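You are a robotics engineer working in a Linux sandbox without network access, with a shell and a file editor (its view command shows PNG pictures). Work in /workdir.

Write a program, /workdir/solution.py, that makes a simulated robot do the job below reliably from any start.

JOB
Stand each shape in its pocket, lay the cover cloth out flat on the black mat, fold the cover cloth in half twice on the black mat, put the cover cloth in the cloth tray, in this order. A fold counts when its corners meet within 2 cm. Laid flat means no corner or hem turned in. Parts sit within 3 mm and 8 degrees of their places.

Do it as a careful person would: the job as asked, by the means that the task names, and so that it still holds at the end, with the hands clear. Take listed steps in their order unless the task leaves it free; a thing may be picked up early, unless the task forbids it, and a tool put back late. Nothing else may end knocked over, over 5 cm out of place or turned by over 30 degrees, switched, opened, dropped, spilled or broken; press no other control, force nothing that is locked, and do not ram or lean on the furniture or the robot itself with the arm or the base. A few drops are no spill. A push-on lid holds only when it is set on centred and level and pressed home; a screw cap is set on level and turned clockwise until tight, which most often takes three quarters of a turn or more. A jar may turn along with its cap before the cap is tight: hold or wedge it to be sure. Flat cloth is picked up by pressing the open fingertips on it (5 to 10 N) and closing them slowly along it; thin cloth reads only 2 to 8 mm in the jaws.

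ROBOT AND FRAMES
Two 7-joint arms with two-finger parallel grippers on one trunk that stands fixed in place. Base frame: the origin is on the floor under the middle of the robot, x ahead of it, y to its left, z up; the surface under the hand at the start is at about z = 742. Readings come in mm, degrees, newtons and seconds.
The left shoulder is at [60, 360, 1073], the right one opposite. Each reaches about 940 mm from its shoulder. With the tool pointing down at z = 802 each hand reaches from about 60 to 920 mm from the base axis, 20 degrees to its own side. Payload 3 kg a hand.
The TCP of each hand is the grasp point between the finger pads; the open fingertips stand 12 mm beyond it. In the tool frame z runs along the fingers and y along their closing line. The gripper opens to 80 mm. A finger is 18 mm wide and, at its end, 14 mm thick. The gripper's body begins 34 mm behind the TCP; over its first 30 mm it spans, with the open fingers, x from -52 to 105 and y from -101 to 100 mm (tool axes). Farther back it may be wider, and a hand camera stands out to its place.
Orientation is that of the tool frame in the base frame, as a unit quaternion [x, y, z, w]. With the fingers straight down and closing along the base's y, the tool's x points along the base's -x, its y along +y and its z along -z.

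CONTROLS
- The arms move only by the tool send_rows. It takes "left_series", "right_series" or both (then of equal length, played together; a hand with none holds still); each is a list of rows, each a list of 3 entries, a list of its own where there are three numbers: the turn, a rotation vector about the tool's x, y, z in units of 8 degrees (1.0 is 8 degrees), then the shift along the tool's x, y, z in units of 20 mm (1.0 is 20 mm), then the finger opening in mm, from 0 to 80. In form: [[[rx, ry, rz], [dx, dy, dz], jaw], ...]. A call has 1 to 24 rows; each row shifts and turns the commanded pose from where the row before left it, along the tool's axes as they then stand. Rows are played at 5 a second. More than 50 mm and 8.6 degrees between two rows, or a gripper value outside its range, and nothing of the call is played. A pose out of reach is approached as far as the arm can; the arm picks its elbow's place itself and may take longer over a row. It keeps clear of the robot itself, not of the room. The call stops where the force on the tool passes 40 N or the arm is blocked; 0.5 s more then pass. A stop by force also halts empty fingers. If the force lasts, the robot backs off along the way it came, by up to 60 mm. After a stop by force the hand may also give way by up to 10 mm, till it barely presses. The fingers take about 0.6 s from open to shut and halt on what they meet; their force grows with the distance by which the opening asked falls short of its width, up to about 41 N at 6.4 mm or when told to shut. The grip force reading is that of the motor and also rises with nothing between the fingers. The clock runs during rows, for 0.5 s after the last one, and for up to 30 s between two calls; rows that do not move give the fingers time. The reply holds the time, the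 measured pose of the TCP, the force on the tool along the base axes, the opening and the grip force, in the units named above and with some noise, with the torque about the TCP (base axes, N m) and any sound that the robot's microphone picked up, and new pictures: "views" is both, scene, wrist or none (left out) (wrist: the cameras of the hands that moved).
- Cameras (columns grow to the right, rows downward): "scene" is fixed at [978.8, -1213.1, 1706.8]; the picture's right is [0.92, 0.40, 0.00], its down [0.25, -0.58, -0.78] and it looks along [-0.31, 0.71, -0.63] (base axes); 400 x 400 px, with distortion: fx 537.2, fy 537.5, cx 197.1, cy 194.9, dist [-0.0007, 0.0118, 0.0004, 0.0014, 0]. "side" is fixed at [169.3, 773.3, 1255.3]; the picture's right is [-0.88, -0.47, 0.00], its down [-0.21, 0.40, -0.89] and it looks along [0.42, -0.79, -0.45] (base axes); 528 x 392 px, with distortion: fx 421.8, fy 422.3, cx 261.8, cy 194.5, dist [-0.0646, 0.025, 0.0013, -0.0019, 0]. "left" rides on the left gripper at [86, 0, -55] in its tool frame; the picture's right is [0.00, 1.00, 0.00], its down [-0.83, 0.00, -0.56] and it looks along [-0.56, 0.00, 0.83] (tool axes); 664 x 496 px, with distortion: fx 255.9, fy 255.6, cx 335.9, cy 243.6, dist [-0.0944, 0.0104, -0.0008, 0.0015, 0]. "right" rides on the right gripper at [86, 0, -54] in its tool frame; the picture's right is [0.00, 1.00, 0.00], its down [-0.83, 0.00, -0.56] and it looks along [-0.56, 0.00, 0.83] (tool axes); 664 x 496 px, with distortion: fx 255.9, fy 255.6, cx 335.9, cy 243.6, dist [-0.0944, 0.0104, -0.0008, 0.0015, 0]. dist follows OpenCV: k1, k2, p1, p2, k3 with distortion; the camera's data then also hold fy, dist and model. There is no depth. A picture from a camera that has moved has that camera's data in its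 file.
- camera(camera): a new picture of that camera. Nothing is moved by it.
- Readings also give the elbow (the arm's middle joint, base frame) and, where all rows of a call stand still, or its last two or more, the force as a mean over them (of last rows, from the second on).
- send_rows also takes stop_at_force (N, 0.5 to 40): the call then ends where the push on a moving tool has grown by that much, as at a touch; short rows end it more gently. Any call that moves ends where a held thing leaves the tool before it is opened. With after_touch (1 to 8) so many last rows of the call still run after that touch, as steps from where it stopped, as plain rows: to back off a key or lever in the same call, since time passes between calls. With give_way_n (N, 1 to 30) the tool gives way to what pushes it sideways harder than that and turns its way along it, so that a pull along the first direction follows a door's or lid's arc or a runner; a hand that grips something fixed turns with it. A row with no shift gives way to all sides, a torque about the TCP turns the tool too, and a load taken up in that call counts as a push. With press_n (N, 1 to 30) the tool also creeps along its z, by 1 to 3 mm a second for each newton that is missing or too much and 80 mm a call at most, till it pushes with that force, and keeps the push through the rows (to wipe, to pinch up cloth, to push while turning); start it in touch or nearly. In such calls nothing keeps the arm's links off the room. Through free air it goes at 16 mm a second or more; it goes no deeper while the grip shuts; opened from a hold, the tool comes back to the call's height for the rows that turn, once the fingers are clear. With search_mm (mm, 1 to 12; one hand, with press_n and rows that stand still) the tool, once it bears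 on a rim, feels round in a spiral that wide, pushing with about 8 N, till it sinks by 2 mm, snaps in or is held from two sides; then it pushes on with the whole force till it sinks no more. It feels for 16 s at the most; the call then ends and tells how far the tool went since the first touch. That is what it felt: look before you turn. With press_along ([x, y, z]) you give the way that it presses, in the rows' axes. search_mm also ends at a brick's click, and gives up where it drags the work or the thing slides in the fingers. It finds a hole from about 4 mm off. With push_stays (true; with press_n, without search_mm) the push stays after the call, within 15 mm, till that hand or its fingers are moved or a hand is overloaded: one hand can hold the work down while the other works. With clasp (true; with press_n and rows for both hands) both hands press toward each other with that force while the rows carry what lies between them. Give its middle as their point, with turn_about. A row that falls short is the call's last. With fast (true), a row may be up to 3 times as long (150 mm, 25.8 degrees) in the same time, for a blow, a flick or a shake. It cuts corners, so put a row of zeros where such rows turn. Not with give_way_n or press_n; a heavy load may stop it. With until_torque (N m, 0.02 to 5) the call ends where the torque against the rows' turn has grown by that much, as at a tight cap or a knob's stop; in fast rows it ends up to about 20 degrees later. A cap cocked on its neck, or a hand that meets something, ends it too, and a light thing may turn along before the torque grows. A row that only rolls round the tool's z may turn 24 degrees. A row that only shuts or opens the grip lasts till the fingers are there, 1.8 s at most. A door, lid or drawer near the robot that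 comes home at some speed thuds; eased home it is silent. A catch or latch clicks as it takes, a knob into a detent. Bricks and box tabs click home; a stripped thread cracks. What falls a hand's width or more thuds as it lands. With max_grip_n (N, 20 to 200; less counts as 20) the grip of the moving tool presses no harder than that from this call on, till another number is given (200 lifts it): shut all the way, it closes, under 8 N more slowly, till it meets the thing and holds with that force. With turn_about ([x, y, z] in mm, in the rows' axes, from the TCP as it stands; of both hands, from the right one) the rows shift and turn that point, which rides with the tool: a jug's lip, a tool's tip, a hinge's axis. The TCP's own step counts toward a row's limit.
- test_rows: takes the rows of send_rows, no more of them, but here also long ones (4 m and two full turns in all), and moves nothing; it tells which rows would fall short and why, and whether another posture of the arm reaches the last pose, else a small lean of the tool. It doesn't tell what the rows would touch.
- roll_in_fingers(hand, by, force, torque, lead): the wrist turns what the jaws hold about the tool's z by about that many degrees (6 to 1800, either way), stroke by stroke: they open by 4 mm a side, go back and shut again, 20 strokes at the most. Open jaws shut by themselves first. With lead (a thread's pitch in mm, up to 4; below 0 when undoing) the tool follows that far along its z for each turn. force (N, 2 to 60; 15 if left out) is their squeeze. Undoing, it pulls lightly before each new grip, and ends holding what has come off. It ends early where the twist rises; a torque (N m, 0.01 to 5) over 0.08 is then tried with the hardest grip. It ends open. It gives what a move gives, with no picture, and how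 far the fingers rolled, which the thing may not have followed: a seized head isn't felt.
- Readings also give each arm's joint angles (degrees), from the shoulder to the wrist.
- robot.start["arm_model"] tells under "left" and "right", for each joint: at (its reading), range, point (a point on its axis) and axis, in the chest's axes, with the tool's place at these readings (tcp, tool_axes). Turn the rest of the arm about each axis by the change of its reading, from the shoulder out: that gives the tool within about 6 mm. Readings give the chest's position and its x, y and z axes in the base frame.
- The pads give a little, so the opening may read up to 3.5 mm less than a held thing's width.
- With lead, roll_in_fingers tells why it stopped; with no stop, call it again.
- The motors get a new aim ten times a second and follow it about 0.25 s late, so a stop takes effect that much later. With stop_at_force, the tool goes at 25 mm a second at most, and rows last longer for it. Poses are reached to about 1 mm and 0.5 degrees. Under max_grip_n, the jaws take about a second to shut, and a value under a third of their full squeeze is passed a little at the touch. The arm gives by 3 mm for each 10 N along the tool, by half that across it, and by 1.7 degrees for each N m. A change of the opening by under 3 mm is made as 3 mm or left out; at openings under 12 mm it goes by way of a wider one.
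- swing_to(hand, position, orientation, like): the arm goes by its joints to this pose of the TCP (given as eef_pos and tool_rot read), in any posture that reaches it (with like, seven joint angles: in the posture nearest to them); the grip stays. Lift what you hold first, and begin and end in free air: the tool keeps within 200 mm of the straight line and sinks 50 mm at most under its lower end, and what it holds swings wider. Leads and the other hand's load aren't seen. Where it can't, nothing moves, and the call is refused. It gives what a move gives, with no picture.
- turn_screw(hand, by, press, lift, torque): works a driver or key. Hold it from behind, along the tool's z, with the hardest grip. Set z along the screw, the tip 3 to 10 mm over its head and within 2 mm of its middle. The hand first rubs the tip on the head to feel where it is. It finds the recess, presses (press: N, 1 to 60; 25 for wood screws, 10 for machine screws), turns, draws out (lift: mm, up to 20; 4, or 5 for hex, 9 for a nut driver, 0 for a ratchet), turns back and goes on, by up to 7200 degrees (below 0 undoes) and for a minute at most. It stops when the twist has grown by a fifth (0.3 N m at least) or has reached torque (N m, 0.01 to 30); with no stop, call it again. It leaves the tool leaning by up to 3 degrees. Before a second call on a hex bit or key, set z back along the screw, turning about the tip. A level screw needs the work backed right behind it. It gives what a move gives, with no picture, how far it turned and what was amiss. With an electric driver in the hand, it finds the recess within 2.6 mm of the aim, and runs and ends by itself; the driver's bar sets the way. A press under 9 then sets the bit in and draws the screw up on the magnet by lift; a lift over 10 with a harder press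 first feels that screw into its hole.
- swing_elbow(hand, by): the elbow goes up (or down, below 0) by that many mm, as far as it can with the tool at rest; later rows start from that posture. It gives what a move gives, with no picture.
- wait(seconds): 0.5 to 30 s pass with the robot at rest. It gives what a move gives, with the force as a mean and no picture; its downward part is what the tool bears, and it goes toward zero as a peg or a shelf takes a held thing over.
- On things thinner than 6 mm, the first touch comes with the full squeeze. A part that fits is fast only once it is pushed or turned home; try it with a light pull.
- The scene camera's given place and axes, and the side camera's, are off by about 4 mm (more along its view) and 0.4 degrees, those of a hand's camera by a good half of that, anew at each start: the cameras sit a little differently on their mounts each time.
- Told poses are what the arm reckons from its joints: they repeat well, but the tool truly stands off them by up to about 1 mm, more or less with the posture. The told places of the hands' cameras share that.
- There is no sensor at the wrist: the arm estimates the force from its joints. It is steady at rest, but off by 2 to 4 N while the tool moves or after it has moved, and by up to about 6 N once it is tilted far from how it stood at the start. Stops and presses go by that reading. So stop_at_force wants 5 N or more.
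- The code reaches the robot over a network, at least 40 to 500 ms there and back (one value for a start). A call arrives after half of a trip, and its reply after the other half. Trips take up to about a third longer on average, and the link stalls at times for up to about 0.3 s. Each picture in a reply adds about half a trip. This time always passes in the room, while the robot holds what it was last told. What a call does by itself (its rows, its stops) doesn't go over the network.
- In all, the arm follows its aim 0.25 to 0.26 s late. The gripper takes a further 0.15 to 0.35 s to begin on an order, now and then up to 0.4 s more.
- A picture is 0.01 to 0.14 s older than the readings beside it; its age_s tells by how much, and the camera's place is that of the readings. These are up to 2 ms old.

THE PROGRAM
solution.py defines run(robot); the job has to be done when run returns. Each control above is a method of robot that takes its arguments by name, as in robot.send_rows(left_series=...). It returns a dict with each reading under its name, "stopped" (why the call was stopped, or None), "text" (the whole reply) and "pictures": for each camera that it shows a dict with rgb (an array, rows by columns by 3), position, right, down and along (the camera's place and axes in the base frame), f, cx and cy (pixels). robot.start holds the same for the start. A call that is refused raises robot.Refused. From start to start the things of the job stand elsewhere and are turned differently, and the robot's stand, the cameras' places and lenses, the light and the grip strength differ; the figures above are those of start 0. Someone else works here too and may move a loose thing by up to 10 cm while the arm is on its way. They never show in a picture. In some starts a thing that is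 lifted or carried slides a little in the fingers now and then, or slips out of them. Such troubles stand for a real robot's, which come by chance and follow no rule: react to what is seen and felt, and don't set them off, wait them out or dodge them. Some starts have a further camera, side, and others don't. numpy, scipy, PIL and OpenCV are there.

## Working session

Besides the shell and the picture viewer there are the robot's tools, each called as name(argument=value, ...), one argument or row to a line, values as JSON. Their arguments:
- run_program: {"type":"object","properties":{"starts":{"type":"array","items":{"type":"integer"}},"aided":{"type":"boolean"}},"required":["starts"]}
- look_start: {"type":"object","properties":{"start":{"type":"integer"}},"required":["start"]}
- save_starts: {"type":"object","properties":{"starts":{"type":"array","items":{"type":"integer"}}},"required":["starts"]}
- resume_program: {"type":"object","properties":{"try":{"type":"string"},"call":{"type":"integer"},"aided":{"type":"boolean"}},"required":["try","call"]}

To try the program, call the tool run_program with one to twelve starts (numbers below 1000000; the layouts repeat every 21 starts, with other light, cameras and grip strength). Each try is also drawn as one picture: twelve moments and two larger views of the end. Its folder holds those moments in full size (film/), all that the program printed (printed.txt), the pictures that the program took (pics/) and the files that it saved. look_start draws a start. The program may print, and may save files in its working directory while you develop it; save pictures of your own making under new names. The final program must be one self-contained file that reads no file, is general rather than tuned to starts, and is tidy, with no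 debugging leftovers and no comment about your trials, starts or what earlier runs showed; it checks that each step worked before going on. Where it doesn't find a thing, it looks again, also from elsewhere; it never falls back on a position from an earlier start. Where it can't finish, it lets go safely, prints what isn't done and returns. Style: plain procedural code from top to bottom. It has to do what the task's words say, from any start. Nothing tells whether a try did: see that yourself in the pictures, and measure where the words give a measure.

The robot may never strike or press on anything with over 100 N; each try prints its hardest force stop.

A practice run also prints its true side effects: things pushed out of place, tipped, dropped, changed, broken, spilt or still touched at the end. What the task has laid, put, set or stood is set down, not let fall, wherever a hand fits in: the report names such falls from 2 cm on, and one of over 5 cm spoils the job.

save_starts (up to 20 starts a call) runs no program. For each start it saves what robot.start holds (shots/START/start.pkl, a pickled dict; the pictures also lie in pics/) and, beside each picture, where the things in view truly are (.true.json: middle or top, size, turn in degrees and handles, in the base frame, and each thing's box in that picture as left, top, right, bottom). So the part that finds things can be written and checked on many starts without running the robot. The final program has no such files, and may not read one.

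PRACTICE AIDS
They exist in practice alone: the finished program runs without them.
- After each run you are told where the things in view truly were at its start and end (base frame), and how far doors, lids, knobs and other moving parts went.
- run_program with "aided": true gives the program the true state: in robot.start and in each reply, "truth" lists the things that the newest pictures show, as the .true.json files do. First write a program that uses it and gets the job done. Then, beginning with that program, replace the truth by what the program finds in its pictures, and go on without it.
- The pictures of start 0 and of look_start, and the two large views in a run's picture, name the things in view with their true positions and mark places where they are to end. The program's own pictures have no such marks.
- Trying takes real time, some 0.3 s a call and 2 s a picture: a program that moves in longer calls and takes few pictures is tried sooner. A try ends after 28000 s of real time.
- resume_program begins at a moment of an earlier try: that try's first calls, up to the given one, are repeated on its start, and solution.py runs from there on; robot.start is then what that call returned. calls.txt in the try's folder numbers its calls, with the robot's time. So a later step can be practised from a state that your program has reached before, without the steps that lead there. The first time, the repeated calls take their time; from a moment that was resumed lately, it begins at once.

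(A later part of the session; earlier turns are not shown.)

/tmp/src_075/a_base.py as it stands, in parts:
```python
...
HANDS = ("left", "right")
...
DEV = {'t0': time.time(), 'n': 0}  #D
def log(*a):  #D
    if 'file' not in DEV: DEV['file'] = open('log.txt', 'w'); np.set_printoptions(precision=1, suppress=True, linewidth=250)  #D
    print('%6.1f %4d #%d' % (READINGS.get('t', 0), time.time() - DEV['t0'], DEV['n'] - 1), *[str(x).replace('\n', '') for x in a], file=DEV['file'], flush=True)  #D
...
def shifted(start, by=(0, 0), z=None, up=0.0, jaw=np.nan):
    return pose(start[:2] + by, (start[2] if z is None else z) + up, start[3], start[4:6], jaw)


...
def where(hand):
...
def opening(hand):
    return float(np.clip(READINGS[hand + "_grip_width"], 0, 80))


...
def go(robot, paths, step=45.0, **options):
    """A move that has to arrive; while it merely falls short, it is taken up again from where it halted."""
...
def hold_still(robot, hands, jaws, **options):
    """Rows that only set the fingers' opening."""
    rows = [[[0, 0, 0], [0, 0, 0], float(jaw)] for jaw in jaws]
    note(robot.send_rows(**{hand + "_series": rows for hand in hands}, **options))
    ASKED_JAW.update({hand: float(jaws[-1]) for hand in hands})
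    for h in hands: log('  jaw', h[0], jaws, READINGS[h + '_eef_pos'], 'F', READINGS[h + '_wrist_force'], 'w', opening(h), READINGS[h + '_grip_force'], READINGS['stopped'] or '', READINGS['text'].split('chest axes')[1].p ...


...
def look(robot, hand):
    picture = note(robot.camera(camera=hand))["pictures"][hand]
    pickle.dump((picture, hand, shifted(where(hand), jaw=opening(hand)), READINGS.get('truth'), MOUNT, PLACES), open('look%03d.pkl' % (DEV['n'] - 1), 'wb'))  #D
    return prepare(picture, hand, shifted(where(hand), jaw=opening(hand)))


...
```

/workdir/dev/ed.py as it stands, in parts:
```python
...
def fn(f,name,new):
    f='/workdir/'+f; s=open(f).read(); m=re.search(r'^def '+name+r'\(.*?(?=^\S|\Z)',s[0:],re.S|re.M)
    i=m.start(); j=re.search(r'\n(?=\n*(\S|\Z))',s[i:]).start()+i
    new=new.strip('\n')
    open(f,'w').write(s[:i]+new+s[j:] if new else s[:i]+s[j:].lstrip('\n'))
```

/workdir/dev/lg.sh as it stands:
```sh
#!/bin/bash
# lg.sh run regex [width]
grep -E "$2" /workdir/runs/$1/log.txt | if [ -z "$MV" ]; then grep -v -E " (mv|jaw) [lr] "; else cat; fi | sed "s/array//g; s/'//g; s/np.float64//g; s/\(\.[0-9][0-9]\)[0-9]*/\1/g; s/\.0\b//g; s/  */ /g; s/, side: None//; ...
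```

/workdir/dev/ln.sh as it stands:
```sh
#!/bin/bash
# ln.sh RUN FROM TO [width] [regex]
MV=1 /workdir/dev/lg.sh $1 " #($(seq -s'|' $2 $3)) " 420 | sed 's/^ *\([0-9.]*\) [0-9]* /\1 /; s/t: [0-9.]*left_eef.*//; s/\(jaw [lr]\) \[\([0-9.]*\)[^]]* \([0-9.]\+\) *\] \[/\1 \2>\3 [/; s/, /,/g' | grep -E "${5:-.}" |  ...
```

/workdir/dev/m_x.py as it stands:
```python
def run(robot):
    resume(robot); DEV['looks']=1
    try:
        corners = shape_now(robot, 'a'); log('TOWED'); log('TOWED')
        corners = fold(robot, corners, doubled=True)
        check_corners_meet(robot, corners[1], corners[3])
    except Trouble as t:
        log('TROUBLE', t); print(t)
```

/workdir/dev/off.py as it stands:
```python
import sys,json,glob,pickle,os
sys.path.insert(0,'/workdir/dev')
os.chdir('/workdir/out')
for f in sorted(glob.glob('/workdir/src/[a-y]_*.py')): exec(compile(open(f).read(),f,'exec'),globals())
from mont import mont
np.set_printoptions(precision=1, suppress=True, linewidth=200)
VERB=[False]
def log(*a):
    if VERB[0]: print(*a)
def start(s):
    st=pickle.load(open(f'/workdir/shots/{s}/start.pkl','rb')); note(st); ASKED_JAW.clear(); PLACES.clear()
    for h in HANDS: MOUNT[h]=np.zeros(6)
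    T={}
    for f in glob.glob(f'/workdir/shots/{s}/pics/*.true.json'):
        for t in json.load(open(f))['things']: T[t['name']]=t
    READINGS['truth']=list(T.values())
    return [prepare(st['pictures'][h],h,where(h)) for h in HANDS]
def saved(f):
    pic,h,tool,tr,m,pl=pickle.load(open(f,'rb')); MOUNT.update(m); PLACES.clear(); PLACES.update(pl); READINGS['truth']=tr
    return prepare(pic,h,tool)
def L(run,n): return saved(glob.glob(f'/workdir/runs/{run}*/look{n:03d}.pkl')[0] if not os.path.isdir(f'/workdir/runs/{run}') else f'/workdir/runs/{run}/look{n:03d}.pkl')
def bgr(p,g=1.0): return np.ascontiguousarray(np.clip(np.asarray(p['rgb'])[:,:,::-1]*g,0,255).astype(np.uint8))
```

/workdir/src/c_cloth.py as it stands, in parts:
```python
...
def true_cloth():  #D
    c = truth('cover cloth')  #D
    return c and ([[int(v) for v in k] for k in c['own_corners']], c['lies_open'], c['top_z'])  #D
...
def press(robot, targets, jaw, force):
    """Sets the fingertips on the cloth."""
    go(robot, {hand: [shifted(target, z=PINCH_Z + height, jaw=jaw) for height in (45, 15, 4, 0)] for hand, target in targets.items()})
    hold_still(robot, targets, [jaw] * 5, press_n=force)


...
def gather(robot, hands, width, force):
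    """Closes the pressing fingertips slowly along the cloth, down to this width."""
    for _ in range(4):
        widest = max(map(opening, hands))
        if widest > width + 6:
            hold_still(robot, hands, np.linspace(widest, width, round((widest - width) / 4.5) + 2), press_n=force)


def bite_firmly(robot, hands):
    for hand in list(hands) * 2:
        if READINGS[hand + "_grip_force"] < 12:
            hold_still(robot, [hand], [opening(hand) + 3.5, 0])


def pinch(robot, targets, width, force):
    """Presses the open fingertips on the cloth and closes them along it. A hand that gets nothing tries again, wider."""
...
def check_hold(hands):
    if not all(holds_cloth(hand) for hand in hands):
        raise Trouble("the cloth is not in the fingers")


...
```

```bash
cd /workdir; cat src/a_base.py; cat dev/ed.py; cat dev/f2.sh
```

```text
"""Stands eight shapes in their pockets, lays the cloth flat, folds it twice and puts it in the tray.

Lengths are in mm and angles in degrees, in the base frame. A pose is the array
[x, y, z, yaw, lean_x, lean_y, jaw]: yaw is the heading in which the hand's camera faces, and lean is
how far the fingers point away from straight down, as a vector in the plane of the table.
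"""
import itertools

import cv2
import numpy as np
from scipy.optimize import least_squares
from scipy.spatial.transform import Rotation
import time, pickle, traceback  #D

HANDS = ("left", "right")
SIDE = {"left": 1.0, "right": -1.0}
OTHER = {"left": "right", "right": "left"}
TABLE_Z = 740.0
MAT_Z = 742.0
MAT_HALF = 218.0
GRID_LINES = np.arange(-180, 181, 40.0)

READINGS = {}                                       # the robot's latest readings
ASKED_JAW = {}                                      # the opening last asked of each hand
MOUNT = {hand: np.zeros(6) for hand in HANDS}       # turn and shift of each camera on its mount
PLACES = {}                                         # where things were last seen


class Trouble(Exception):
    """A step did not work out."""


DEV = {'t0': time.time(), 'n': 0}  #D
def log(*a):  #D
    if 'file' not in DEV: DEV['file'] = open('log.txt', 'w'); np.set_printoptions(precision=1, suppress=True, linewidth=250)  #D
    print('%6.1f %4d #%d' % (READINGS.get('t', 0), time.time() - DEV['t0'], DEV['n'] - 1), *[str(x).replace('\n', '') for x in a], file=DEV['file'], flush=True)  #D
def truth(name):  #D
    return next((t for t in READINGS.get('truth') or [] if t['name'] == name), {})  #D
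# ---------------------------------------------------------------- geometry

def norm(vector):
    return float(np.linalg.norm(vector))


def unit(vector):
    return np.asarray(vector, float) / max(norm(vector), 1e-9)


def wrap(angle, period=360.0):
    return (angle + period / 2) % period - period / 2


def heading(vector):
    return float(np.degrees(np.arctan2(vector[1], vector[0])))


def toward(angle):
    return np.stack([np.cos(np.radians(angle)), np.sin(np.radians(angle))], -1)


def placed(points, place):
    """Points of a thing's own plane, with the thing at place = (x, y, yaw)."""
    return np.asarray(points, float) @ np.array([toward(place[2]), toward(place[2] + 90)]) + place[:2]


def at_height(points, z):
    points = np.asarray(points, float)
    return np.concatenate([points, np.full(points.shape[:-1] + (1,), z)], -1)


def rectangle(half_x, half_y):
    return np.array([[half_x, half_y], [-half_x, half_y], [-half_x, -half_y], [half_x, -half_y]], float)


def hull(points):
    points = np.asarray(points, float)
    return points[cv2.convexHull(points.astype(np.float32), returnPoints=False)[:, 0]]


def ring_points(ring, count):
    """So many points, evenly spread along a closed line."""
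    ring = np.vstack([ring, ring[:1]])
    way = np.append(0, np.cumsum(np.linalg.norm(np.diff(ring, axis=0), axis=1)))
    stops = np.linspace(0, way[-1], count, endpoint=False)
    return np.column_stack([np.interp(stops, way, values) for values in ring.T])


def side_normals(polygon):
    """Outward normals of the sides of a counter-clockwise polygon."""
    sides = np.roll(polygon, -1, 0) - polygon
    return sides[:, ::-1] * [1, -1] / np.linalg.norm(sides, axis=1, keepdims=True)


def along_sides(polygon, spacing):
    """Points spread along a polygon's sides, and their outward normals."""
    points, normals = [], []
    for start, end, normal in zip(polygon, np.roll(polygon, -1, 0), side_normals(polygon)):
        count = max(1, round(norm(end - start) / spacing))
        points += [start + (end - start) * (k + 0.5) / count for k in range(count)]
        normals += [normal] * count
    return np.array(points), np.array(normals)


def gap_between(first, second):
    """The room between two convex polygons; below zero where they overlap."""
    ways = np.vstack([side_normals(first), -side_normals(second)]).T
    return float(((second @ ways).min(0) - (first @ ways).max(0)).max())


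# ---------------------------------------------------------------- moving

def pose(xy, z, yaw=0.0, lean=(0, 0), jaw=np.nan):
    return np.array([xy[0], xy[1], z, yaw, lean[0], lean[1], jaw], float)


def shifted(start, by=(0, 0), z=None, up=0.0, jaw=np.nan):
    return pose(start[:2] + by, (start[2] if z is None else z) + up, start[3], start[4:6], jaw)


def lean_matrix(lean):
    return Rotation.from_rotvec([lean[1], -lean[0], 0], degrees=True).as_matrix()


def tool_axes(target):
    spin = Rotation.from_euler("z", target[3], degrees=True).as_matrix()
    return lean_matrix(target[4:6]) @ spin @ np.diag([-1.0, 1.0, -1.0])


def shoulder(hand):
    return np.array([60.0, 360.0 * SIDE[hand], 1073.0])


def outward(hand, xy):
    return unit(np.asarray(xy[:2]) - shoulder(hand)[:2])


def easy_yaw(hand, xy):
    """The yaw in the middle of the wrist's range at this place."""
    return heading(outward(hand, xy)) - 45 * SIDE[hand]


def wrist_yaw(hand, yaw, xy):
    """The yaw within the wrist's range that comes nearest to this heading."""
    middle = easy_yaw(hand, xy)
    return middle + float(np.clip(wrap(yaw - middle), -150, 150))


def spare_reach(hand, target):
    """How much farther the arm could stretch at this pose."""
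    fingers = tool_axes(target)[:, 2]
    arm = target[:3] - 207 * fingers - shoulder(hand)
    along = arm @ fingers
    return 712 - float(np.hypot(along, norm(arm - along * fingers) - 88))


def within_reach(hand, target):
    """The pose, drawn toward the shoulder as far as need be."""
    while spare_reach(hand, target) < 25:
        target = shifted(target, -10 * outward(hand, target), jaw=target[6])
    return target


def note(reply):
    READINGS.update(reply)
    DEV['n'] += 1  #D
    if time.time() - DEV['t0'] > DEV.get('limit', 1e9): raise TimeoutError  #D
    return reply


def where(hand):
    axes = Rotation.from_quat(READINGS[hand + "_tool_rot"]).as_matrix()
    position = READINGS[hand + "_eef_pos"]
    lean = unit(axes[:2, 2]) * np.degrees(np.arccos(np.clip(-axes[2, 2], -1, 1)))
    yaw = heading(-(lean_matrix(lean).T @ axes)[:2, 0])
    by_joint = heading(outward(hand, position)) + SIDE[hand] * READINGS[hand + "_joint angles"][6]
    return pose(position, position[2], by_joint + wrap(yaw - by_joint), lean, ASKED_JAW.get(hand, opening(hand)))


def opening(hand):
    return float(np.clip(READINGS[hand + "_grip_width"], 0, 80))


def move(robot, paths, step=45.0, **options):
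    """Leads each hand through its poses, the hands in step with each other. Tells whether all arrived."""
    paths = {hand: np.vstack([where(hand), path]) for hand, path in paths.items()}
    turn_step = 22.0 if options.get("fast") else 7.8
    rows = {hand: [] for hand in paths}
    for leg in range(1, len(next(iter(paths.values())))):
        changes = [path[leg] - path[leg - 1] for path in paths.values()]
        count = int(max(max(norm(change[:3]) / step, norm(change[3:6] * [1, 1.15, 1.15]) / turn_step)
                        for change in changes)) + 1
        for hand, path in paths.items():
            if np.isnan(path[leg, 6]):
                path[leg, 6] = path[leg - 1, 6]
            between = np.linspace(path[leg - 1], path[leg], count + 1)
            for before, after in zip(between, between[1:]):
                to_tool = tool_axes(before).T
                turn = Rotation.from_matrix(to_tool @ tool_axes(after)).as_rotvec(degrees=True)
                shift = to_tool @ (after[:3] - before[:3])
                rows[hand].append([(turn / 8).tolist(), (shift / 20).tolist(), float(path[leg, 6])])
    for first in range(0, len(next(iter(rows.values()))), 24):
        series = {hand + "_series": rows[hand][first:first + 24] for hand in paths}
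        if note(robot.send_rows(**series, **options))["stopped"]:
            log('   stopped:', READINGS['stopped'][:120])  #D
            break
    ASKED_JAW.update({hand: path[-1, 6] for hand, path in paths.items()})
    misses = [where(hand) - path[-1] for hand, path in paths.items()]
    for (h, w), m in zip(paths.items(), misses): log('  mv', h[0], np.round(w[-1]).astype(int).tolist(), 'err', m[:6], 'F', READINGS[h + '_wrist_force'], 'w', opening(h), READINGS[h + '_grip_force'], 'q', np.round(READINGS[h + '_joint angles']).astype(int).tolist(), READINGS['text'].split('chest axes')[1].partition('\n')[2][:300], READINGS['text'][:200] if norm(m[:3]) > 8 and not READINGS['stopped'] else '')  #D
    return not READINGS["stopped"] and all(norm(miss[:3]) < 8 and norm(miss[3:6]) < 4 for miss in misses)


def go(robot, paths, step=45.0, **options):
    """A move that has to arrive; while it merely falls short, it is taken up again from where it halted."""
    for _ in range(6):
        lines = {hand: np.vstack([where(hand), path]) for hand, path in paths.items()}
        if move(robot, paths, step, **options):
            return
        if READINGS["stopped"]:
            break
        line = np.hstack([lines[hand][:, :6] - where(hand)[:6] for hand in paths])
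        distances = np.linalg.norm(line, axis=1)
        leg = np.argmin(distances[:-1] + distances[1:] - np.linalg.norm(np.diff(line, axis=0), axis=1))
        paths = {hand: lines[hand][leg + 1:] for hand in paths}
    raise Trouble("a hand did not get to its place")


def travel(robot, hand, target):
    """Takes a hand through free air, rising first and sinking last; by its joints if need be."""
    start = where(hand)
    top = max(start[2], target[2])
    path = [shifted(start, z=min(top, max(start[2], 850))), shifted(target, z=min(top, max(target[2], 850))), target]
    if move(robot, {hand: path}) or move(robot, {hand: [shifted(where(hand), z=path[0][2])] + path[1:]}):
        return
    try:
        note(robot.swing_to(hand=hand, position=path[1][:3].tolist(),
                            orientation=Rotation.from_matrix(tool_axes(target)).as_quat().tolist()))
    except robot.Refused as refusal:
        raise Trouble("a hand cannot get to its place") from refusal
    log('SWUNG', hand, where(hand))  #D
    last = target.copy()
    last[3] = where(hand)[3] + wrap(target[3] - where(hand)[3])
    go(robot, {hand: last})


def hold_still(robot, hands, jaws, **options):
    """Rows that only set the fingers' opening."""
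    rows = [[[0, 0, 0], [0, 0, 0], float(jaw)] for jaw in jaws]
    note(robot.send_rows(**{hand + "_series": rows for hand in hands}, **options))
    ASKED_JAW.update({hand: float(jaws[-1]) for hand in hands})
    for h in hands: log('  jaw', h[0], jaws, READINGS[h + '_eef_pos'], 'F', READINGS[h + '_wrist_force'], 'w', opening(h), READINGS[h + '_grip_force'], READINGS['stopped'] or '', READINGS['text'].split('chest axes')[1].partition('\n')[2][:300])  #D


def straighten_arm(robot, hand):
    """Brings an elbow that has wandered back up, with the hand in free air."""
    joints = list(READINGS[hand + "_joint angles"])
    if max(abs(joints[0]), abs(joints[2])) > 45:
        try:
            note(robot.swing_to(hand=hand, position=READINGS[hand + "_eef_pos"], orientation=READINGS[hand + "_tool_rot"],
                                like=[10, 20, 5, joints[3], 0, 60, joints[6]]))
        except robot.Refused:
            print(f"The {hand} arm keeps its posture.")
        log('ELBOW', hand, joints, READINGS[hand + "_joint angles"])  #D


def stand_aside(robot, hand):
    rest = pose((430, 430 * SIDE[hand]), 1000)
    if norm((where(hand) - rest)[:3]) > 30:
        travel(robot, hand, rest)


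# ---------------------------------------------------------------- seeing

def camera_frame(picture, mount=None):
    """The camera's place and its axes (right, down, along), set right by how it sits on its mount."""
    mount = MOUNT[picture["hand"]] if mount is None else mount
    axes = np.array([picture["right"], picture["down"], picture["along"]], float).T
    return picture["position"] + axes @ mount[3:], axes @ Rotation.from_rotvec(mount[:3], degrees=True).as_matrix()


def to_rays(picture, points, mount=None):
    """Points of the room as the pinhole camera sees them, at unit depth."""
    origin, axes = camera_frame(picture, mount)
    local = (points - origin) @ axes
    return local[..., :2] / np.maximum(local[..., 2:], 1e-3)


def to_pixels(picture, points):
    x, y = np.moveaxis(np.clip(to_rays(picture, points), -4, 4), -1, 0)
    k1, k2, p1, p2, k3 = picture["dist"]
    r = x * x + y * y
    gain = 1 + r * (k1 + r * (k2 + r * k3))
    return np.stack([picture["cx"] + picture["f"] * (x * gain + 2 * p1 * x * y + p2 * (r + 2 * x * x)),
                     picture["cy"] + picture["fy"] * (y * gain + 2 * p2 * x * y + p1 * (r + 2 * y * y))], -1)


def pixel_rays(picture, pixels):
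    lens = np.array([[picture["f"], 0, picture["cx"]], [0, picture["fy"], picture["cy"]], [0, 0, 1]])
    return cv2.undistortPointsIter(np.asarray(pixels, float).reshape(-1, 1, 2), lens, np.array(picture["dist"], float),
                                   None, None, (cv2.TERM_CRITERIA_COUNT, 25, 0))[:, 0]


def onto_plane(picture, rays, z, mount=None):
    origin, axes = camera_frame(picture, mount)
    ways = at_height(rays, 1.0) @ axes.T
    return origin[:2] + ways[..., :2] * (z - origin[2]) / np.minimum(ways[..., 2:], -1e-3)


def depth_at(picture, ray, z):
    return float((at_height(onto_plane(picture, ray, z), z) - picture["position"]) @ np.array(picture["along"]))


def prepare(picture, hand, tool):
    """Adds white-balanced colours, and a mask of what the hand's own gripper leaves in view."""
    picture = dict(picture, hand=hand, tool=tool, position=np.array(picture["position"], float))
    rgb = cv2.GaussianBlur(np.asarray(picture["rgb"], np.float32), (0, 0), 0.7)
    height, width = rgb.shape[:2]
    gripper_white = rgb[int(0.92 * height):int(0.98 * height), int(0.3 * width):int(0.7 * width)].mean((0, 1))
    picture["colour"] = rgb * (gripper_white.mean() / gripper_white)
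    picture["hsv"] = cv2.cvtColor(picture["colour"], cv2.COLOR_RGB2HSV)
    picture["grey"] = picture["colour"].mean(2)
    free = np.zeros((height, width), np.uint8)
    free[3:int(0.81 * height), 3:-3] = 1
    half = tool[6] / 2
    tip = [(x, y, z) for x in (-10, 10) for y in (half - 1, half + 16) for z in (17, -9)]
    link = [(x, y, z) for x in (-13, 13) for y, z in ((half + 3, -9), (half + 19, -9), (half / 2 + 8, -38), (half / 2 + 44, -34))]
    for side, part in itertools.product((-1, 1), (tip, link)):
        corners = (np.array(part) * [1, side, 1]) @ tool_axes(tool).T + tool[:3]
        cv2.fillConvexPoly(free, hull(to_pixels(picture, corners)).astype(np.int32), 0)
    picture["free"] = cv2.erode(free, np.ones((5, 5), np.uint8))
    return picture


def look(robot, hand):
    picture = note(robot.camera(camera=hand))["pictures"][hand]
    pickle.dump((picture, hand, shifted(where(hand), jaw=opening(hand)), READINGS.get('truth'), MOUNT, PLACES), open('look%03d.pkl' % (DEV['n'] - 1), 'wb'))  #D
    return prepare(picture, hand, shifted(where(hand), jaw=opening(hand)))


def sample(picture, layer, points):
    """What a layer of the picture holds at a grid of points of the room; zero outside the picture."""
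    pixels = to_pixels(picture, points).astype(np.float32)
    return cv2.remap(np.asarray(layer, np.float32), pixels[..., 0], pixels[..., 1], cv2.INTER_LINEAR)


def floor_grid(low, high, cell, z):
    """The points of a level map whose rows run along x and whose columns run along y."""
    xs, ys = np.arange(low[0], high[0], cell), np.arange(low[1], high[1], cell)
    return at_height(np.stack(np.meshgrid(xs, ys, indexing="ij"), -1), z)


def disc(radius):
    return cv2.getStructuringElement(cv2.MORPH_ELLIPSE, (2 * radius + 1, 2 * radius + 1))


def colour_mask(picture, colour):
    hue, hue_range, least_saturation = colour
    hsv = picture["hsv"]
    return ((abs(wrap(hsv[..., 0] - hue)) < hue_range) & (hsv[..., 1] > least_saturation)
            & (hsv[..., 1] * hsv[..., 2] > 14))


def peak_offsets(response, offsets):
    """Where each row of the response peaks, and how high."""
    rows = np.arange(len(response))
    best = np.clip(response.argmax(1), 1, len(offsets) - 2)
    before, top, after = (response[rows, best + k] for k in (-1, 0, 1))
    fraction = np.clip((after - before) / np.maximum(4 * top - 2 * before - 2 * after, 1e-6), -0.5, 0.5)
    return offsets[best] + fraction * (offsets[1] - offsets[0]), top


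# ---------------------------------------------------------------- the mat and the cameras' mounts

def mat_outline():
    return PLACES["mat"] + rectangle(MAT_HALF, MAT_HALF)


def locate_mat(pictures):
    """The middle of the dark square with light table all round it."""
    grid = floor_grid((100, -650), (1100, 450), 4.0, MAT_Z)
    dark = np.zeros(grid.shape[:2], np.float32)
    for picture in pictures:
        red = picture["colour"][..., 0]
        light = red > 0.5 * np.percentile(red[picture["free"] > 0], 92)
        dark += sample(picture, np.where(light, -1.0, 1.0) * picture["free"], grid)
    offsets = abs(np.arange(-60, 61) * 4.0)
    beyond = np.maximum.outer(offsets, offsets) - MAT_HALF
    pattern = -np.sign(beyond) * (abs(beyond) < 16)
    score = cv2.filter2D(np.clip(dark, -1, 1), -1, pattern / abs(pattern).sum(), borderType=cv2.BORDER_CONSTANT)
    log('mat score', score.max())  #D
    if score.max() < 0.45:
        raise Trouble("the mat is not to be seen")
    return grid[np.unravel_index(score.argmax(), score.shape)][:2]


def trace_grid(picture, mat, search):
    """Finds the mat's printed lines: the rays to them, their places on the mat and their normals."""
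    lines = np.array([(line, along) for line in GRID_LINES for along in np.arange(-205, 206, 10.0)])
    points = np.vstack([lines, lines[:, ::-1]])
    normals = np.repeat(np.eye(2), len(lines), 0)
    offsets = np.arange(-search - 4, search + 4.1, 0.5)
    probes = at_height(placed(points[:, None] + normals[:, None] * offsets[:, None], mat), MAT_Z)
    grey = cv2.GaussianBlur(sample(picture, picture["grey"], probes), (5, 1), 1.2)
    ridge = grey[:, 8:-8] / (np.maximum(grey[:, :-16], grey[:, 16:]) + 3)
    found, strength = peak_offsets(grey[:, 8:-8] * (ridge > 1.12), offsets[8:-8])
    plain = picture["free"] * (picture["hsv"][..., 1] * picture["hsv"][..., 2] < 16)
    seen = at_height(placed(points + normals * found[:, None], mat), MAT_Z)
    near = np.linalg.norm(seen - picture["position"], axis=1) < 1.7 * (picture["position"][2] - MAT_Z)
    good = (strength > 0) & near & (sample(picture, plain, probes).min(1) > 0.5)
    return to_rays(picture, seen[good]), points[good], normals[good]


def grid_misfit(guess, traces):
    """Guess holds the mat's place and both mounts; the mounts are expected to be only a little off."""
    mounts = dict(zip(HANDS, guess[3:].reshape(2, 6)))
    misfits = [mount / [0.25, 0.25, 0.25, 2.5, 2.5, 3.5] for mount in mounts.values()]
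    for picture, (rays, points, normals) in traces:
        seen = onto_plane(picture, rays, MAT_Z, mounts[picture["hand"]])
        misfits.append(((seen - placed(points, guess[:3])) * normals).sum(1))
    return np.concatenate(misfits)


def fit_mounts(pictures, middle):
    """Settles the mat's place and the cameras' mounts so that all pictures agree on the grid."""
    guess = np.concatenate([middle, [0], MOUNT["left"], MOUNT["right"]])
    for search in (12, 5, 2):
        traces = [(picture, trace_grid(picture, guess[:3], search)) for picture in pictures]
        guess = least_squares(grid_misfit, guess, args=(traces,), loss="soft_l1", f_scale=0.5).x
        MOUNT.update(zip(HANDS, guess[3:].reshape(2, 6)))
    log('MOUNT', np.round(guess, 2).tolist(), [len(t[1][0]) for t in traces], 'rms', np.median(abs(grid_misfit(guess, traces))), truth('black mat').get('top'))  #D
    return guess[:2]


def study_mat(robot):
    pictures = [look(robot, hand) for hand in HANDS]
    try:
        middle = locate_mat(pictures)
    except Trouble:
        for hand in HANDS:
            travel(robot, hand, pose((600, 200 * SIDE[hand] - 80), 1100, lean=(-12, 0)))
            pictures.append(look(robot, hand))
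        middle = locate_mat(pictures)
    for hand in reversed(HANDS):
        stand_aside(robot, OTHER[hand])
        for offset, yaw in (((-130, 20), 0), ((-60, 150), -80), ((0, 150), -160)):
            spot = middle + np.array(offset) * [1, SIDE[hand]]
            travel(robot, hand, pose(spot, 910, yaw * SIDE[hand]))
            pictures.append(look(robot, hand))
    PLACES["mat"] = fit_mounts(pictures, middle)
import re
def sub(f,a,b,n=1):
    f='/workdir/'+f; s=open(f).read(); assert s.count(a)>=1,('missing',a[:60]); assert n==0 or s.count(a)==n,(s.count(a),a[:60]); open(f,'w').write(s.replace(a,b))
def fn(f,name,new):
    f='/workdir/'+f; s=open(f).read(); m=re.search(r'^def '+name+r'\(.*?(?=^\S|\Z)',s[0:],re.S|re.M)
    i=m.start(); j=re.search(r'\n(?=\n*(\S|\Z))',s[i:]).start()+i
    new=new.strip('\n')
    open(f,'w').write(s[:i]+new+s[j:] if new else s[:i]+s[j:].lstrip('\n'))
#!/bin/bash
# f2.sh RUN : truth through each second fold
awk '/TOWED/{n++; if(n%2==0) on=1} on&&/VIEW|PINCHED|GATHERED|HANG|MEET|TROUBLE/{print} /MEET|TROUBLE/{on=0}' /workdir/runs/$1/log.txt | sed -E 's/^ *[0-9.]* *[0-9]* //; s/, /,/g; s/\.0\b//g' | cut -c1-130
```

```bash
cd /workdir; cat > /tmp/e.py <<'EOF'
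import sys; sys.path.insert(0,'dev')
from ed import *
fn('src/c_cloth.py','pinch_doubled','''
def pinch_doubled(robot, targets):
    """Pinches the cloth's fold with the right hand and its two hems with the left.

    The fingers first smooth the upper hem. The lower one only rises along with it if they gather both from far apart.
    """
    pinch(robot, {"right": targets["right"]}, 46, 9)
    press(robot, {"left": targets["left"]}, 44, 4)
    if DEV.get('looks'): look(robot, 'left')  #D
    log('GATHERED pressed', opening('left'), true_cloth())  #D
    hold_still(robot, ["left"], np.linspace(44, 80, 10), press_n=4)
    if DEV.get('looks'): look(robot, 'left')  #D
    log('GATHERED spread', opening('left'), true_cloth())  #D
    gather(robot, ["left"], 42, 6)
    if DEV.get('looks'): look(robot, 'left')  #D
    log('GATHERED', true_cloth())  #D
    go(robot, {"left": shifted(where("left"), up=4)})
    hold_still(robot, ["left"], [*np.linspace(42, 12, 7), 0])
    bite_firmly(robot, ["left"])
    if DEV.get('looks'): look(robot, 'left')  #D
    log('PINCHED', [opening(h) for h in targets], true_cloth())  #D
    check_hold(HANDS)
''')
EOF
python3 /tmp/e.py; dev/rs.sh 077_start9 163 dev/m_x.py; dev/f2.sh 077_start9 | head -30; ls runs | tail -8
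```

```text
1802 solution.py
#163 VIEW ([[494,50,749],[495,48,743],[866,51,743],[859,54,743]],0.51,754)
#168 PINCHED [2.6] ([[497,35,750],[498,34,743],[867,38,743],[859,42,743]],0.48,759)
#171 GATHERED ([[513,50,749],[514,48,743],[850,52,743],[842,55,743]],0.46,769)
#173 PINCHED [2.9,2.6] ([[524,56,750],[517,50,743],[849,52,743],[829,62,743]],0.45,773)
#175 HANG ([[401,65,792],[406,47,770],[412,49,767],[413,63,792]],0.06,971) [-0.5,-0.9,1.6]
#185 VIEW ([[539,64,751],[523,50,743],[527,51,743],[548,63,743]],0.27,771)
#185 TROUBLE the fold is not neat
#345 VIEW ([[868,51,743],[862,58,747],[495,49,745],[501,47,743]],0.5,753)
#350 PINCHED [2.6] ([[868,37,743],[863,45,747],[496,32,746],[503,31,743]],0.48,762)
#353 GATHERED ([[853,49,743],[846,57,746],[514,48,746],[520,45,743]],0.45,769)
#355 PINCHED [12.5,2.6] ([[850,50,743],[839,59,744],[518,50,747],[522,47,743]],0.45,774)
#357 HANG ([[407,42,767],[414,59,787],[408,61,784],[409,56,786]],0.06,971) [-0.6,-1.3,1.8]
#367 VIEW ([[523,41,748],[543,54,743],[535,64,747],[537,58,743]],0.26,759)
#370 MEET 27.186841463821548 [535.6  64. ] [522.1  40.4] (25,[[20,13,-5],[12,23,-1],[14,17,-5]])
075_start6
076_start17
076_start18
077_start17
077_start18
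077_start9
078_start9
079_start9
```

resume_program(
  try="077_start9",
  call=163,
  aided=true,
)

```text
start 9: the program ran to its end; ended at 336 s after 33 calls; force stops 0; side effects: none; picture: runs/080_start9/film.png
truly, at the start (base frame, mm): shape board middle [791.0, 302.0, 750.0], turned 121.0 degrees; square prism middle [570.0, 311.0, 762.0], turned 44.0 degrees; thick cylinder middle [508.0, 276.0, 758.0], turned -99.0 degrees; hexagonal prism middle [573.0, 213.0, 761.0], turned 175.0 degrees; triangular prism middle [495.0, 375.0, 760.0], turned 155.0 degrees; thin cylinder middle [636.0, 219.0, 765.0], turned -152.0 degrees; flat slab middle [487.0, 205.0, 758.0], turned -113.0 degrees; diamond prism middle [555.0, 457.0, 760.0], turned 86.0 degrees; oval prism middle [597.0, 374.0, 759.0], turned -108.0 degrees; cover cloth middle [673.0, -42.0, 763.0], its own corners [[542.0, -13.0, 752.0], [644.0, -115.0, 743.0], [698.0, -39.0, 797.0], [692.0, 82.0, 743.0]], 28% lying open; black mat top [680.0, -70.0, 742.0], turned -90.0 degrees; cloth tray top [708.0, -458.0, 744.0], turned -81.0 degrees; cloth tray middle [708.0, -458.0, 757.0], turned -81.0 degrees
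truly, at the end (base frame, mm): shape board middle [791.0, 302.0, 750.0], turned 121.0 degrees; square prism middle [570.0, 311.0, 762.0], turned 44.0 degrees; thick cylinder middle [508.0, 276.0, 758.0], turned -99.0 degrees; hexagonal prism middle [573.0, 213.0, 761.0], turned 175.0 degrees; triangular prism middle [495.0, 375.0, 760.0], turned 155.0 degrees; thin cylinder middle [636.0, 219.0, 765.0], turned -152.0 degrees; flat slab middle [487.0, 205.0, 758.0], turned -113.0 degrees; diamond prism middle [555.0, 457.0, 760.0], turned 86.0 degrees; oval prism middle [597.0, 374.0, 759.0], turned -108.0 degrees; cover cloth middle [602.0, -64.0, 746.0], its own corners [[535.0, 53.0, 748.0], [469.0, -79.0, 754.0], [469.0, -93.0, 743.0], [519.0, 40.0, 745.0]], 30% lying open; black mat top [680.0, -70.0, 742.0], turned -90.0 degrees; cloth tray top [708.0, -458.0, 744.0], turned -81.0 degrees; cloth tray middle [708.0, -458.0, 757.0], turned -81.0 degrees
the fold is not neat
```

```bash
cd /workdir; dev/f2.sh 080_start9 | head -30; cat dev/v4.py
```

```text
#11 PINCHED [2.6] ([[497,36,750],[498,34,743],[867,35,743],[859,39,743]],0.48,759)
#14 GATHERED pressed 44.2 ([[497,36,750],[498,34,743],[867,35,743],[859,39,743]],0.48,759)
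#16 GATHERED spread 79.4 ([[497,36,750],[498,34,743],[867,35,743],[859,39,743]],0.48,759)
#18 GATHERED ([[513,50,749],[513,48,743],[852,48,743],[844,51,743]],0.46,762)
#21 PINCHED [10.6,2.6] ([[519,53,750],[514,48,743],[849,52,743],[841,55,743]],0.46,762)
#23 HANG ([[397,60,788],[372,-36,731],[387,-46,718],[404,39,774]],0.09,958) [-0.5,0.7,-0.1]
#33 VIEW ([[535,53,748],[469,-79,754],[469,-93,743],[519,40,745]],0.3,764)
#33 TROUBLE the fold is not neat
# v4.py "RUN:cond;..." [cols] [top,bottom,left,right] [scale]: crops round the fingertips
import sys; A=sys.argv[1:]; sys.argv=sys.argv[:1]
exec(open('/workdir/dev/off.py').read())
box=[int(v) for v in (A[2] if len(A)>2 else '200,440,212,452').split(',')]; sc=float(A[3]) if len(A)>3 else 1.25
ims=[]
for spec in A[0].split(';'):
  r,ns=spec.split(':')
  for n in sorted(int(f.split('look')[1][:-4]) for f in glob.glob('/workdir/runs/'+r+'/look*.pkl')):
    p=saved('/workdir/runs/'+r+'/look%03d.pkl'%n); z=p['tool'][2]
    if not eval(ns): continue
    im=cv2.resize(bgr(p,1.7)[box[0]:box[1],box[2]:box[3]],None,fx=sc,fy=sc,interpolation=cv2.INTER_CUBIC if sc>1 else cv2.INTER_AREA); cv2.putText(im,r[:3]+' #%d %s'%(n,p['hand'][0]),(5,14),0,0.45,(0,0,255),1); ims.append(im)
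mont(ims,int(A[1]) if len(A)>1 else 4,'m1.png')
```

```bash
cd /workdir; python3 dev/v4.py "080_start9:z<790" 2 "150,440,150,520" 1.4; dev/ln.sh 080_start9 11 23 200 | head -30
```

```text
289.2 #11 jaw r [0] [681,-119.5,756.1] F [-0.2,0.4,3] w 2.6 32.2 
289.2 #11 PINCHED [2.6] ([[497,36,750],[498,34,743],[867,35,743],[859,39,743]],0.48,759)
290.8 #12 mv l [678,40,759,-89,0,-4,44] err [ 0.3 -0.7 -0.3 0.2 0. -0.1] F [-0.5,0.5,0.6] w 44.2 0 q [7,54,23,90,-24,40,-49] 
292.4 #13 jaw l 44>44 [678.3,39,756.7] F [-1.1,-0.2,4.2] w 44.2 0 
292.4 #14 GATHERED pressed 44.2 ([[497,36,750],[498,34,743],[867,35,743],[859,39,743]],0.48,759)
299.8 #15 jaw l 44.>80. [677.5,38.8,756.6] F [-0.9,-0.7,4.5] w 79.4 0.2 
299.8 #16 GATHERED spread 79.4 ([[497,36,750],[498,34,743],[867,35,743],[859,39,743]],0.48,759)
304.6 #17 jaw l 79.4>42. [678.5,38.8,756.8] F [-1.5,-0.4,5.6] w 40.6 0.7 
304.6 #18 GATHERED ([[513,50,749],[513,48,743],[852,48,743],[844,51,743]],0.46,762)
305.5 #19 mv l [678,39,761,-88,0,-4,42] err [-0.7 0.1 -3.1 0. -0.2 -0. ] F [-0.9,-1,0.4] w 40.6 0 q [7,54,23,90,-24,39,-49] 
308.8 #20 jaw l >0 [677.6,38.9,758.5] F [-1,-1,0.6] w 10.6 29 
308.8 #21 PINCHED [10.6,2.6] ([[519,53,750],[514,48,743],[849,52,743],[841,55,743]],0.46,762)
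314.1 #22 mv l [411,40,955,-90,0,-4,0] err [ 0.7 0.3 -0.5 -0.2 -0. 0.5] F [-0.2,0.4,0.4] w 10.6 28.2 q [0,-4,42,142,9,39,-55] 
314.1 #22 mv r [411,-121,955,90,0,4,0] err [ 0.3 0.9 -1.3 -0.1 -0.4 -0. ] F [0.3,-0.8,0.5] w 2.6 32 q [-2,-14,36,151,18,40,-70] 
315.7 #23 HANG ([[397,60,788],[372,-36,731],[387,-46,718],[404,39,774]],0.09,958) [-0.5,0.7,-0.1]
```

View /workdir/out/m1.png

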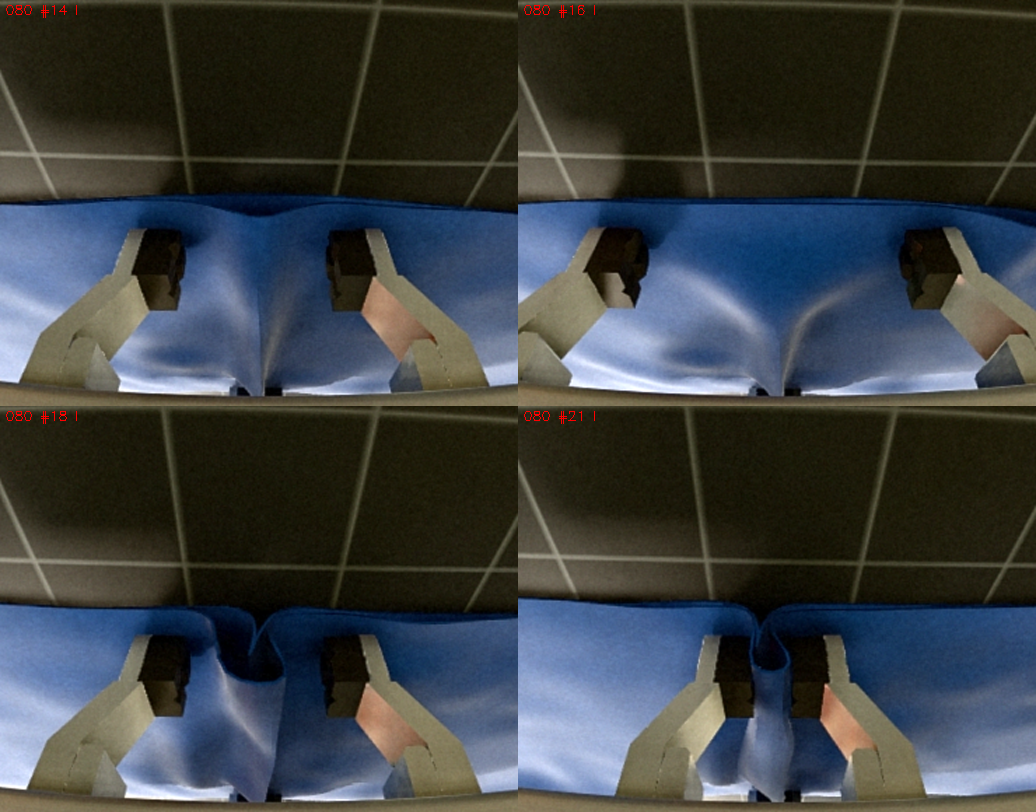

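```bash
cd /workdir; cat > /tmp/e.py <<'EOF'
import sys; sys.path.insert(0,'dev')
from ed import *
fn('src/c_cloth.py','pinch_doubled','''
def pinch_doubled(robot, targets):
    """Pinches the cloth's fold with the right hand and its two hems with the left.

    The lower hem only rises along with the upper one if the fingers gather both from far apart. The upper one then arches
    wider, so the fingers come down on it once more, close to the ridge.
    """
    pinch(robot, {"right": targets["right"]}, 46, 9)
    press(robot, {"left": targets["left"]}, 78, 6)
    gather(robot, ["left"], 42, 6)
    if DEV.get('looks'): look(robot, 'left')  #D
    log('GATHERED', true_cloth())  #D
    go(robot, {"left": shifted(where("left"), up=40, jaw=46)}, step=12)
    if DEV.get('looks'): look(robot, 'left')  #D
    press(robot, {"left": targets["left"]}, 24, 3)
    if DEV.get('looks'): look(robot, 'left')  #D
    log('GATHERED', true_cloth())  #D
    go(robot, {"left": shifted(where("left"), up=3)})
    hold_still(robot, ["left"], [20, 16, 12, 0])
    bite_firmly(robot, ["left"])
    if DEV.get('looks'): look(robot, 'left')  #D
    log('PINCHED', [opening(h) for h in targets], true_cloth())  #D
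    check_hold(HANDS)
''')
EOF
python3 /tmp/e.py; dev/rs.sh 077_start9 163 dev/m_x.py
```

```text
1803 solution.py
```

resume_program(
  try="077_start9",
  call=163,
  aided=true,
)

```text
start 9: the program ran to its end; ended at 331 s after 35 calls; force stops 0; side effects: none; picture: runs/081_start9/film.png
truly, at the start (base frame, mm): shape board middle [791.0, 302.0, 750.0], turned 121.0 degrees; square prism middle [570.0, 311.0, 762.0], turned 44.0 degrees; thick cylinder middle [508.0, 276.0, 758.0], turned -99.0 degrees; hexagonal prism middle [573.0, 213.0, 761.0], turned 175.0 degrees; triangular prism middle [495.0, 375.0, 760.0], turned 155.0 degrees; thin cylinder middle [636.0, 219.0, 765.0], turned -152.0 degrees; flat slab middle [487.0, 205.0, 758.0], turned -113.0 degrees; diamond prism middle [555.0, 457.0, 760.0], turned 86.0 degrees; oval prism middle [597.0, 374.0, 759.0], turned -108.0 degrees; cover cloth middle [673.0, -42.0, 763.0], its own corners [[542.0, -13.0, 752.0], [644.0, -115.0, 743.0], [698.0, -39.0, 797.0], [692.0, 82.0, 743.0]], 28% lying open; black mat top [680.0, -70.0, 742.0], turned -90.0 degrees; cloth tray top [708.0, -458.0, 744.0], turned -81.0 degrees; cloth tray middle [708.0, -458.0, 757.0], turned -81.0 degrees
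truly, at the end (base frame, mm): shape board middle [791.0, 302.0, 750.0], turned 121.0 degrees; square prism middle [570.0, 311.0, 762.0], turned 44.0 degrees; thick cylinder middle [508.0, 276.0, 758.0], turned -99.0 degrees; hexagonal prism middle [573.0, 213.0, 761.0], turned 175.0 degrees; triangular prism middle [495.0, 375.0, 760.0], turned 155.0 degrees; thin cylinder middle [636.0, 219.0, 765.0], turned -152.0 degrees; flat slab middle [487.0, 205.0, 758.0], turned -113.0 degrees; diamond prism middle [555.0, 457.0, 760.0], turned 86.0 degrees; oval prism middle [597.0, 374.0, 759.0], turned -108.0 degrees; cover cloth middle [616.0, -33.0, 745.0], its own corners [[539.0, 67.0, 749.0], [522.0, 50.0, 744.0], [521.0, 48.0, 743.0], [536.0, 58.0, 743.0]], 27% lying open; black mat top [680.0, -70.0, 742.0], turned -90.0 degrees; cloth tray top [708.0, -458.0, 744.0], turned -81.0 degrees; cloth tray middle [708.0, -458.0, 757.0], turned -81.0 degrees
the fold is not neat
```

```bash
cd /workdir; dev/f2.sh 081_start9 | head -30;  python3 dev/v4.py "081_start9:z<810" 2 "150,440,150,520" 1.4
```

```text
#11 PINCHED [2.6] ([[497,35,750],[498,33,743],[867,38,743],[859,42,743]],0.48,759)
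#15 GATHERED ([[514,49,749],[515,47,743],[850,51,743],[843,54,743]],0.46,768)
#20 GATHERED ([[514,49,750],[514,47,743],[851,51,743],[843,54,743]],0.46,763)
#23 PINCHED [5.8,2.6] ([[522,54,750],[515,47,743],[847,54,743],[837,58,743]],0.44,770)
#25 HANG ([[401,68,793],[401,43,766],[408,44,763],[410,55,782]],0.05,962) [-0.8,-4.4,0.3]
#35 VIEW ([[539,67,749],[522,50,744],[521,48,743],[536,58,743]],0.27,767)
#35 TROUBLE the fold is not neat
```

View /workdir/out/m1.png

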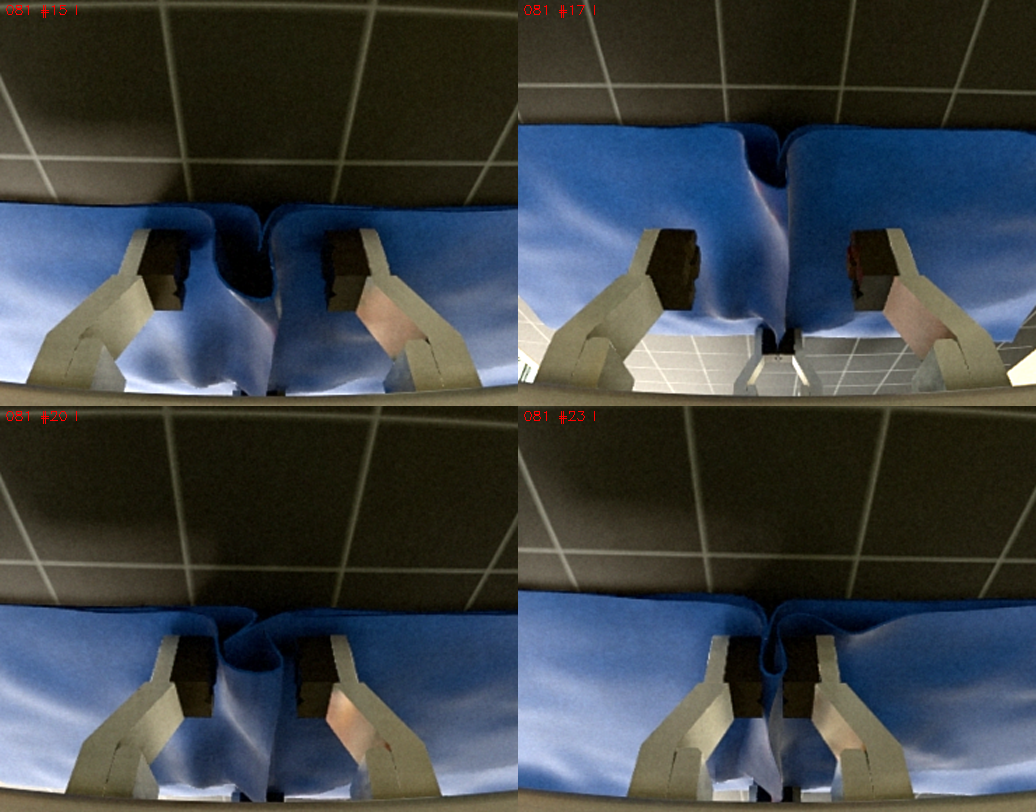

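```bash
cd /workdir; for r in runs/0[4-7]*; do f=$r/log.txt; [ -f $f ] && grep -q HANG $f && { echo "$r: $(grep -E 'jaw l [0-9.]+>[0-9.]+ |HANG' $f | tail -12 | sed -E 's/.*jaw l ([0-9.]+>[0-9.]+) .*F \[[^,]*,[^,]*,([^]]*)\].*/\1@\2/; s/.*HANG \(\[\[[^]]*,([0-9]+)\], ?\[[^]]*,([ 0-9]+)\], ?\[[^]]*,([ 0-9]+)\], ?\[[^]]*,([ 0-9]+)\]\].*/H \1 \2 \3 \4/' | cut -c1-24 | tr '\n' ' ' | cut -c1-170)"; }; done | head -40
```

```text
runs/056_start6:  272.9  601 #152 HANG ([ 
runs/057_start0:  557.0 1006 #341 HANG ([  598.9 1141 #361 HANG ([ 
runs/057_start16:  850.5 1582 #415 HANG ([  914.0 1812 #439 HANG ([ 
runs/062_start6:  334.3  127 #30 HANG ([[ 
runs/064_start6:  329.0  117 #10 HANG ([[ 
runs/065_start6:  331.7  133 #10 HANG ([[ 
runs/066_start6:  332.7  155 #9 HANG ([[4 
runs/068_start6:  341.7  185 #18 HANG ([[ 
runs/070_start6:  335.6   89 #15 HANG ([[ 
runs/071_start6:  341.4  142 #17 HANG ([[ 
runs/073_start13:  505.5 1170 #296 HANG ([ 
runs/073_start7:  615.2 1433 #328 HANG ([ 
runs/074_start13:  599.6 1373 #38 HANG ([[ 
runs/075_start6:  493.5  987 #307 HANG ([  570.0 1254 #346 HANG ([ 
runs/077_start9:  232.4  768 #136 HANG ([  305.6  993 #175 HANG ([  541.0 1760 #318 HANG ([  614.2 1997 #357 HANG ([ 
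runs/078_start9:  312.3  798 #19 HANG ([[ 
runs/079_start9:  311.8  134 #26 HANG ([[ 
```

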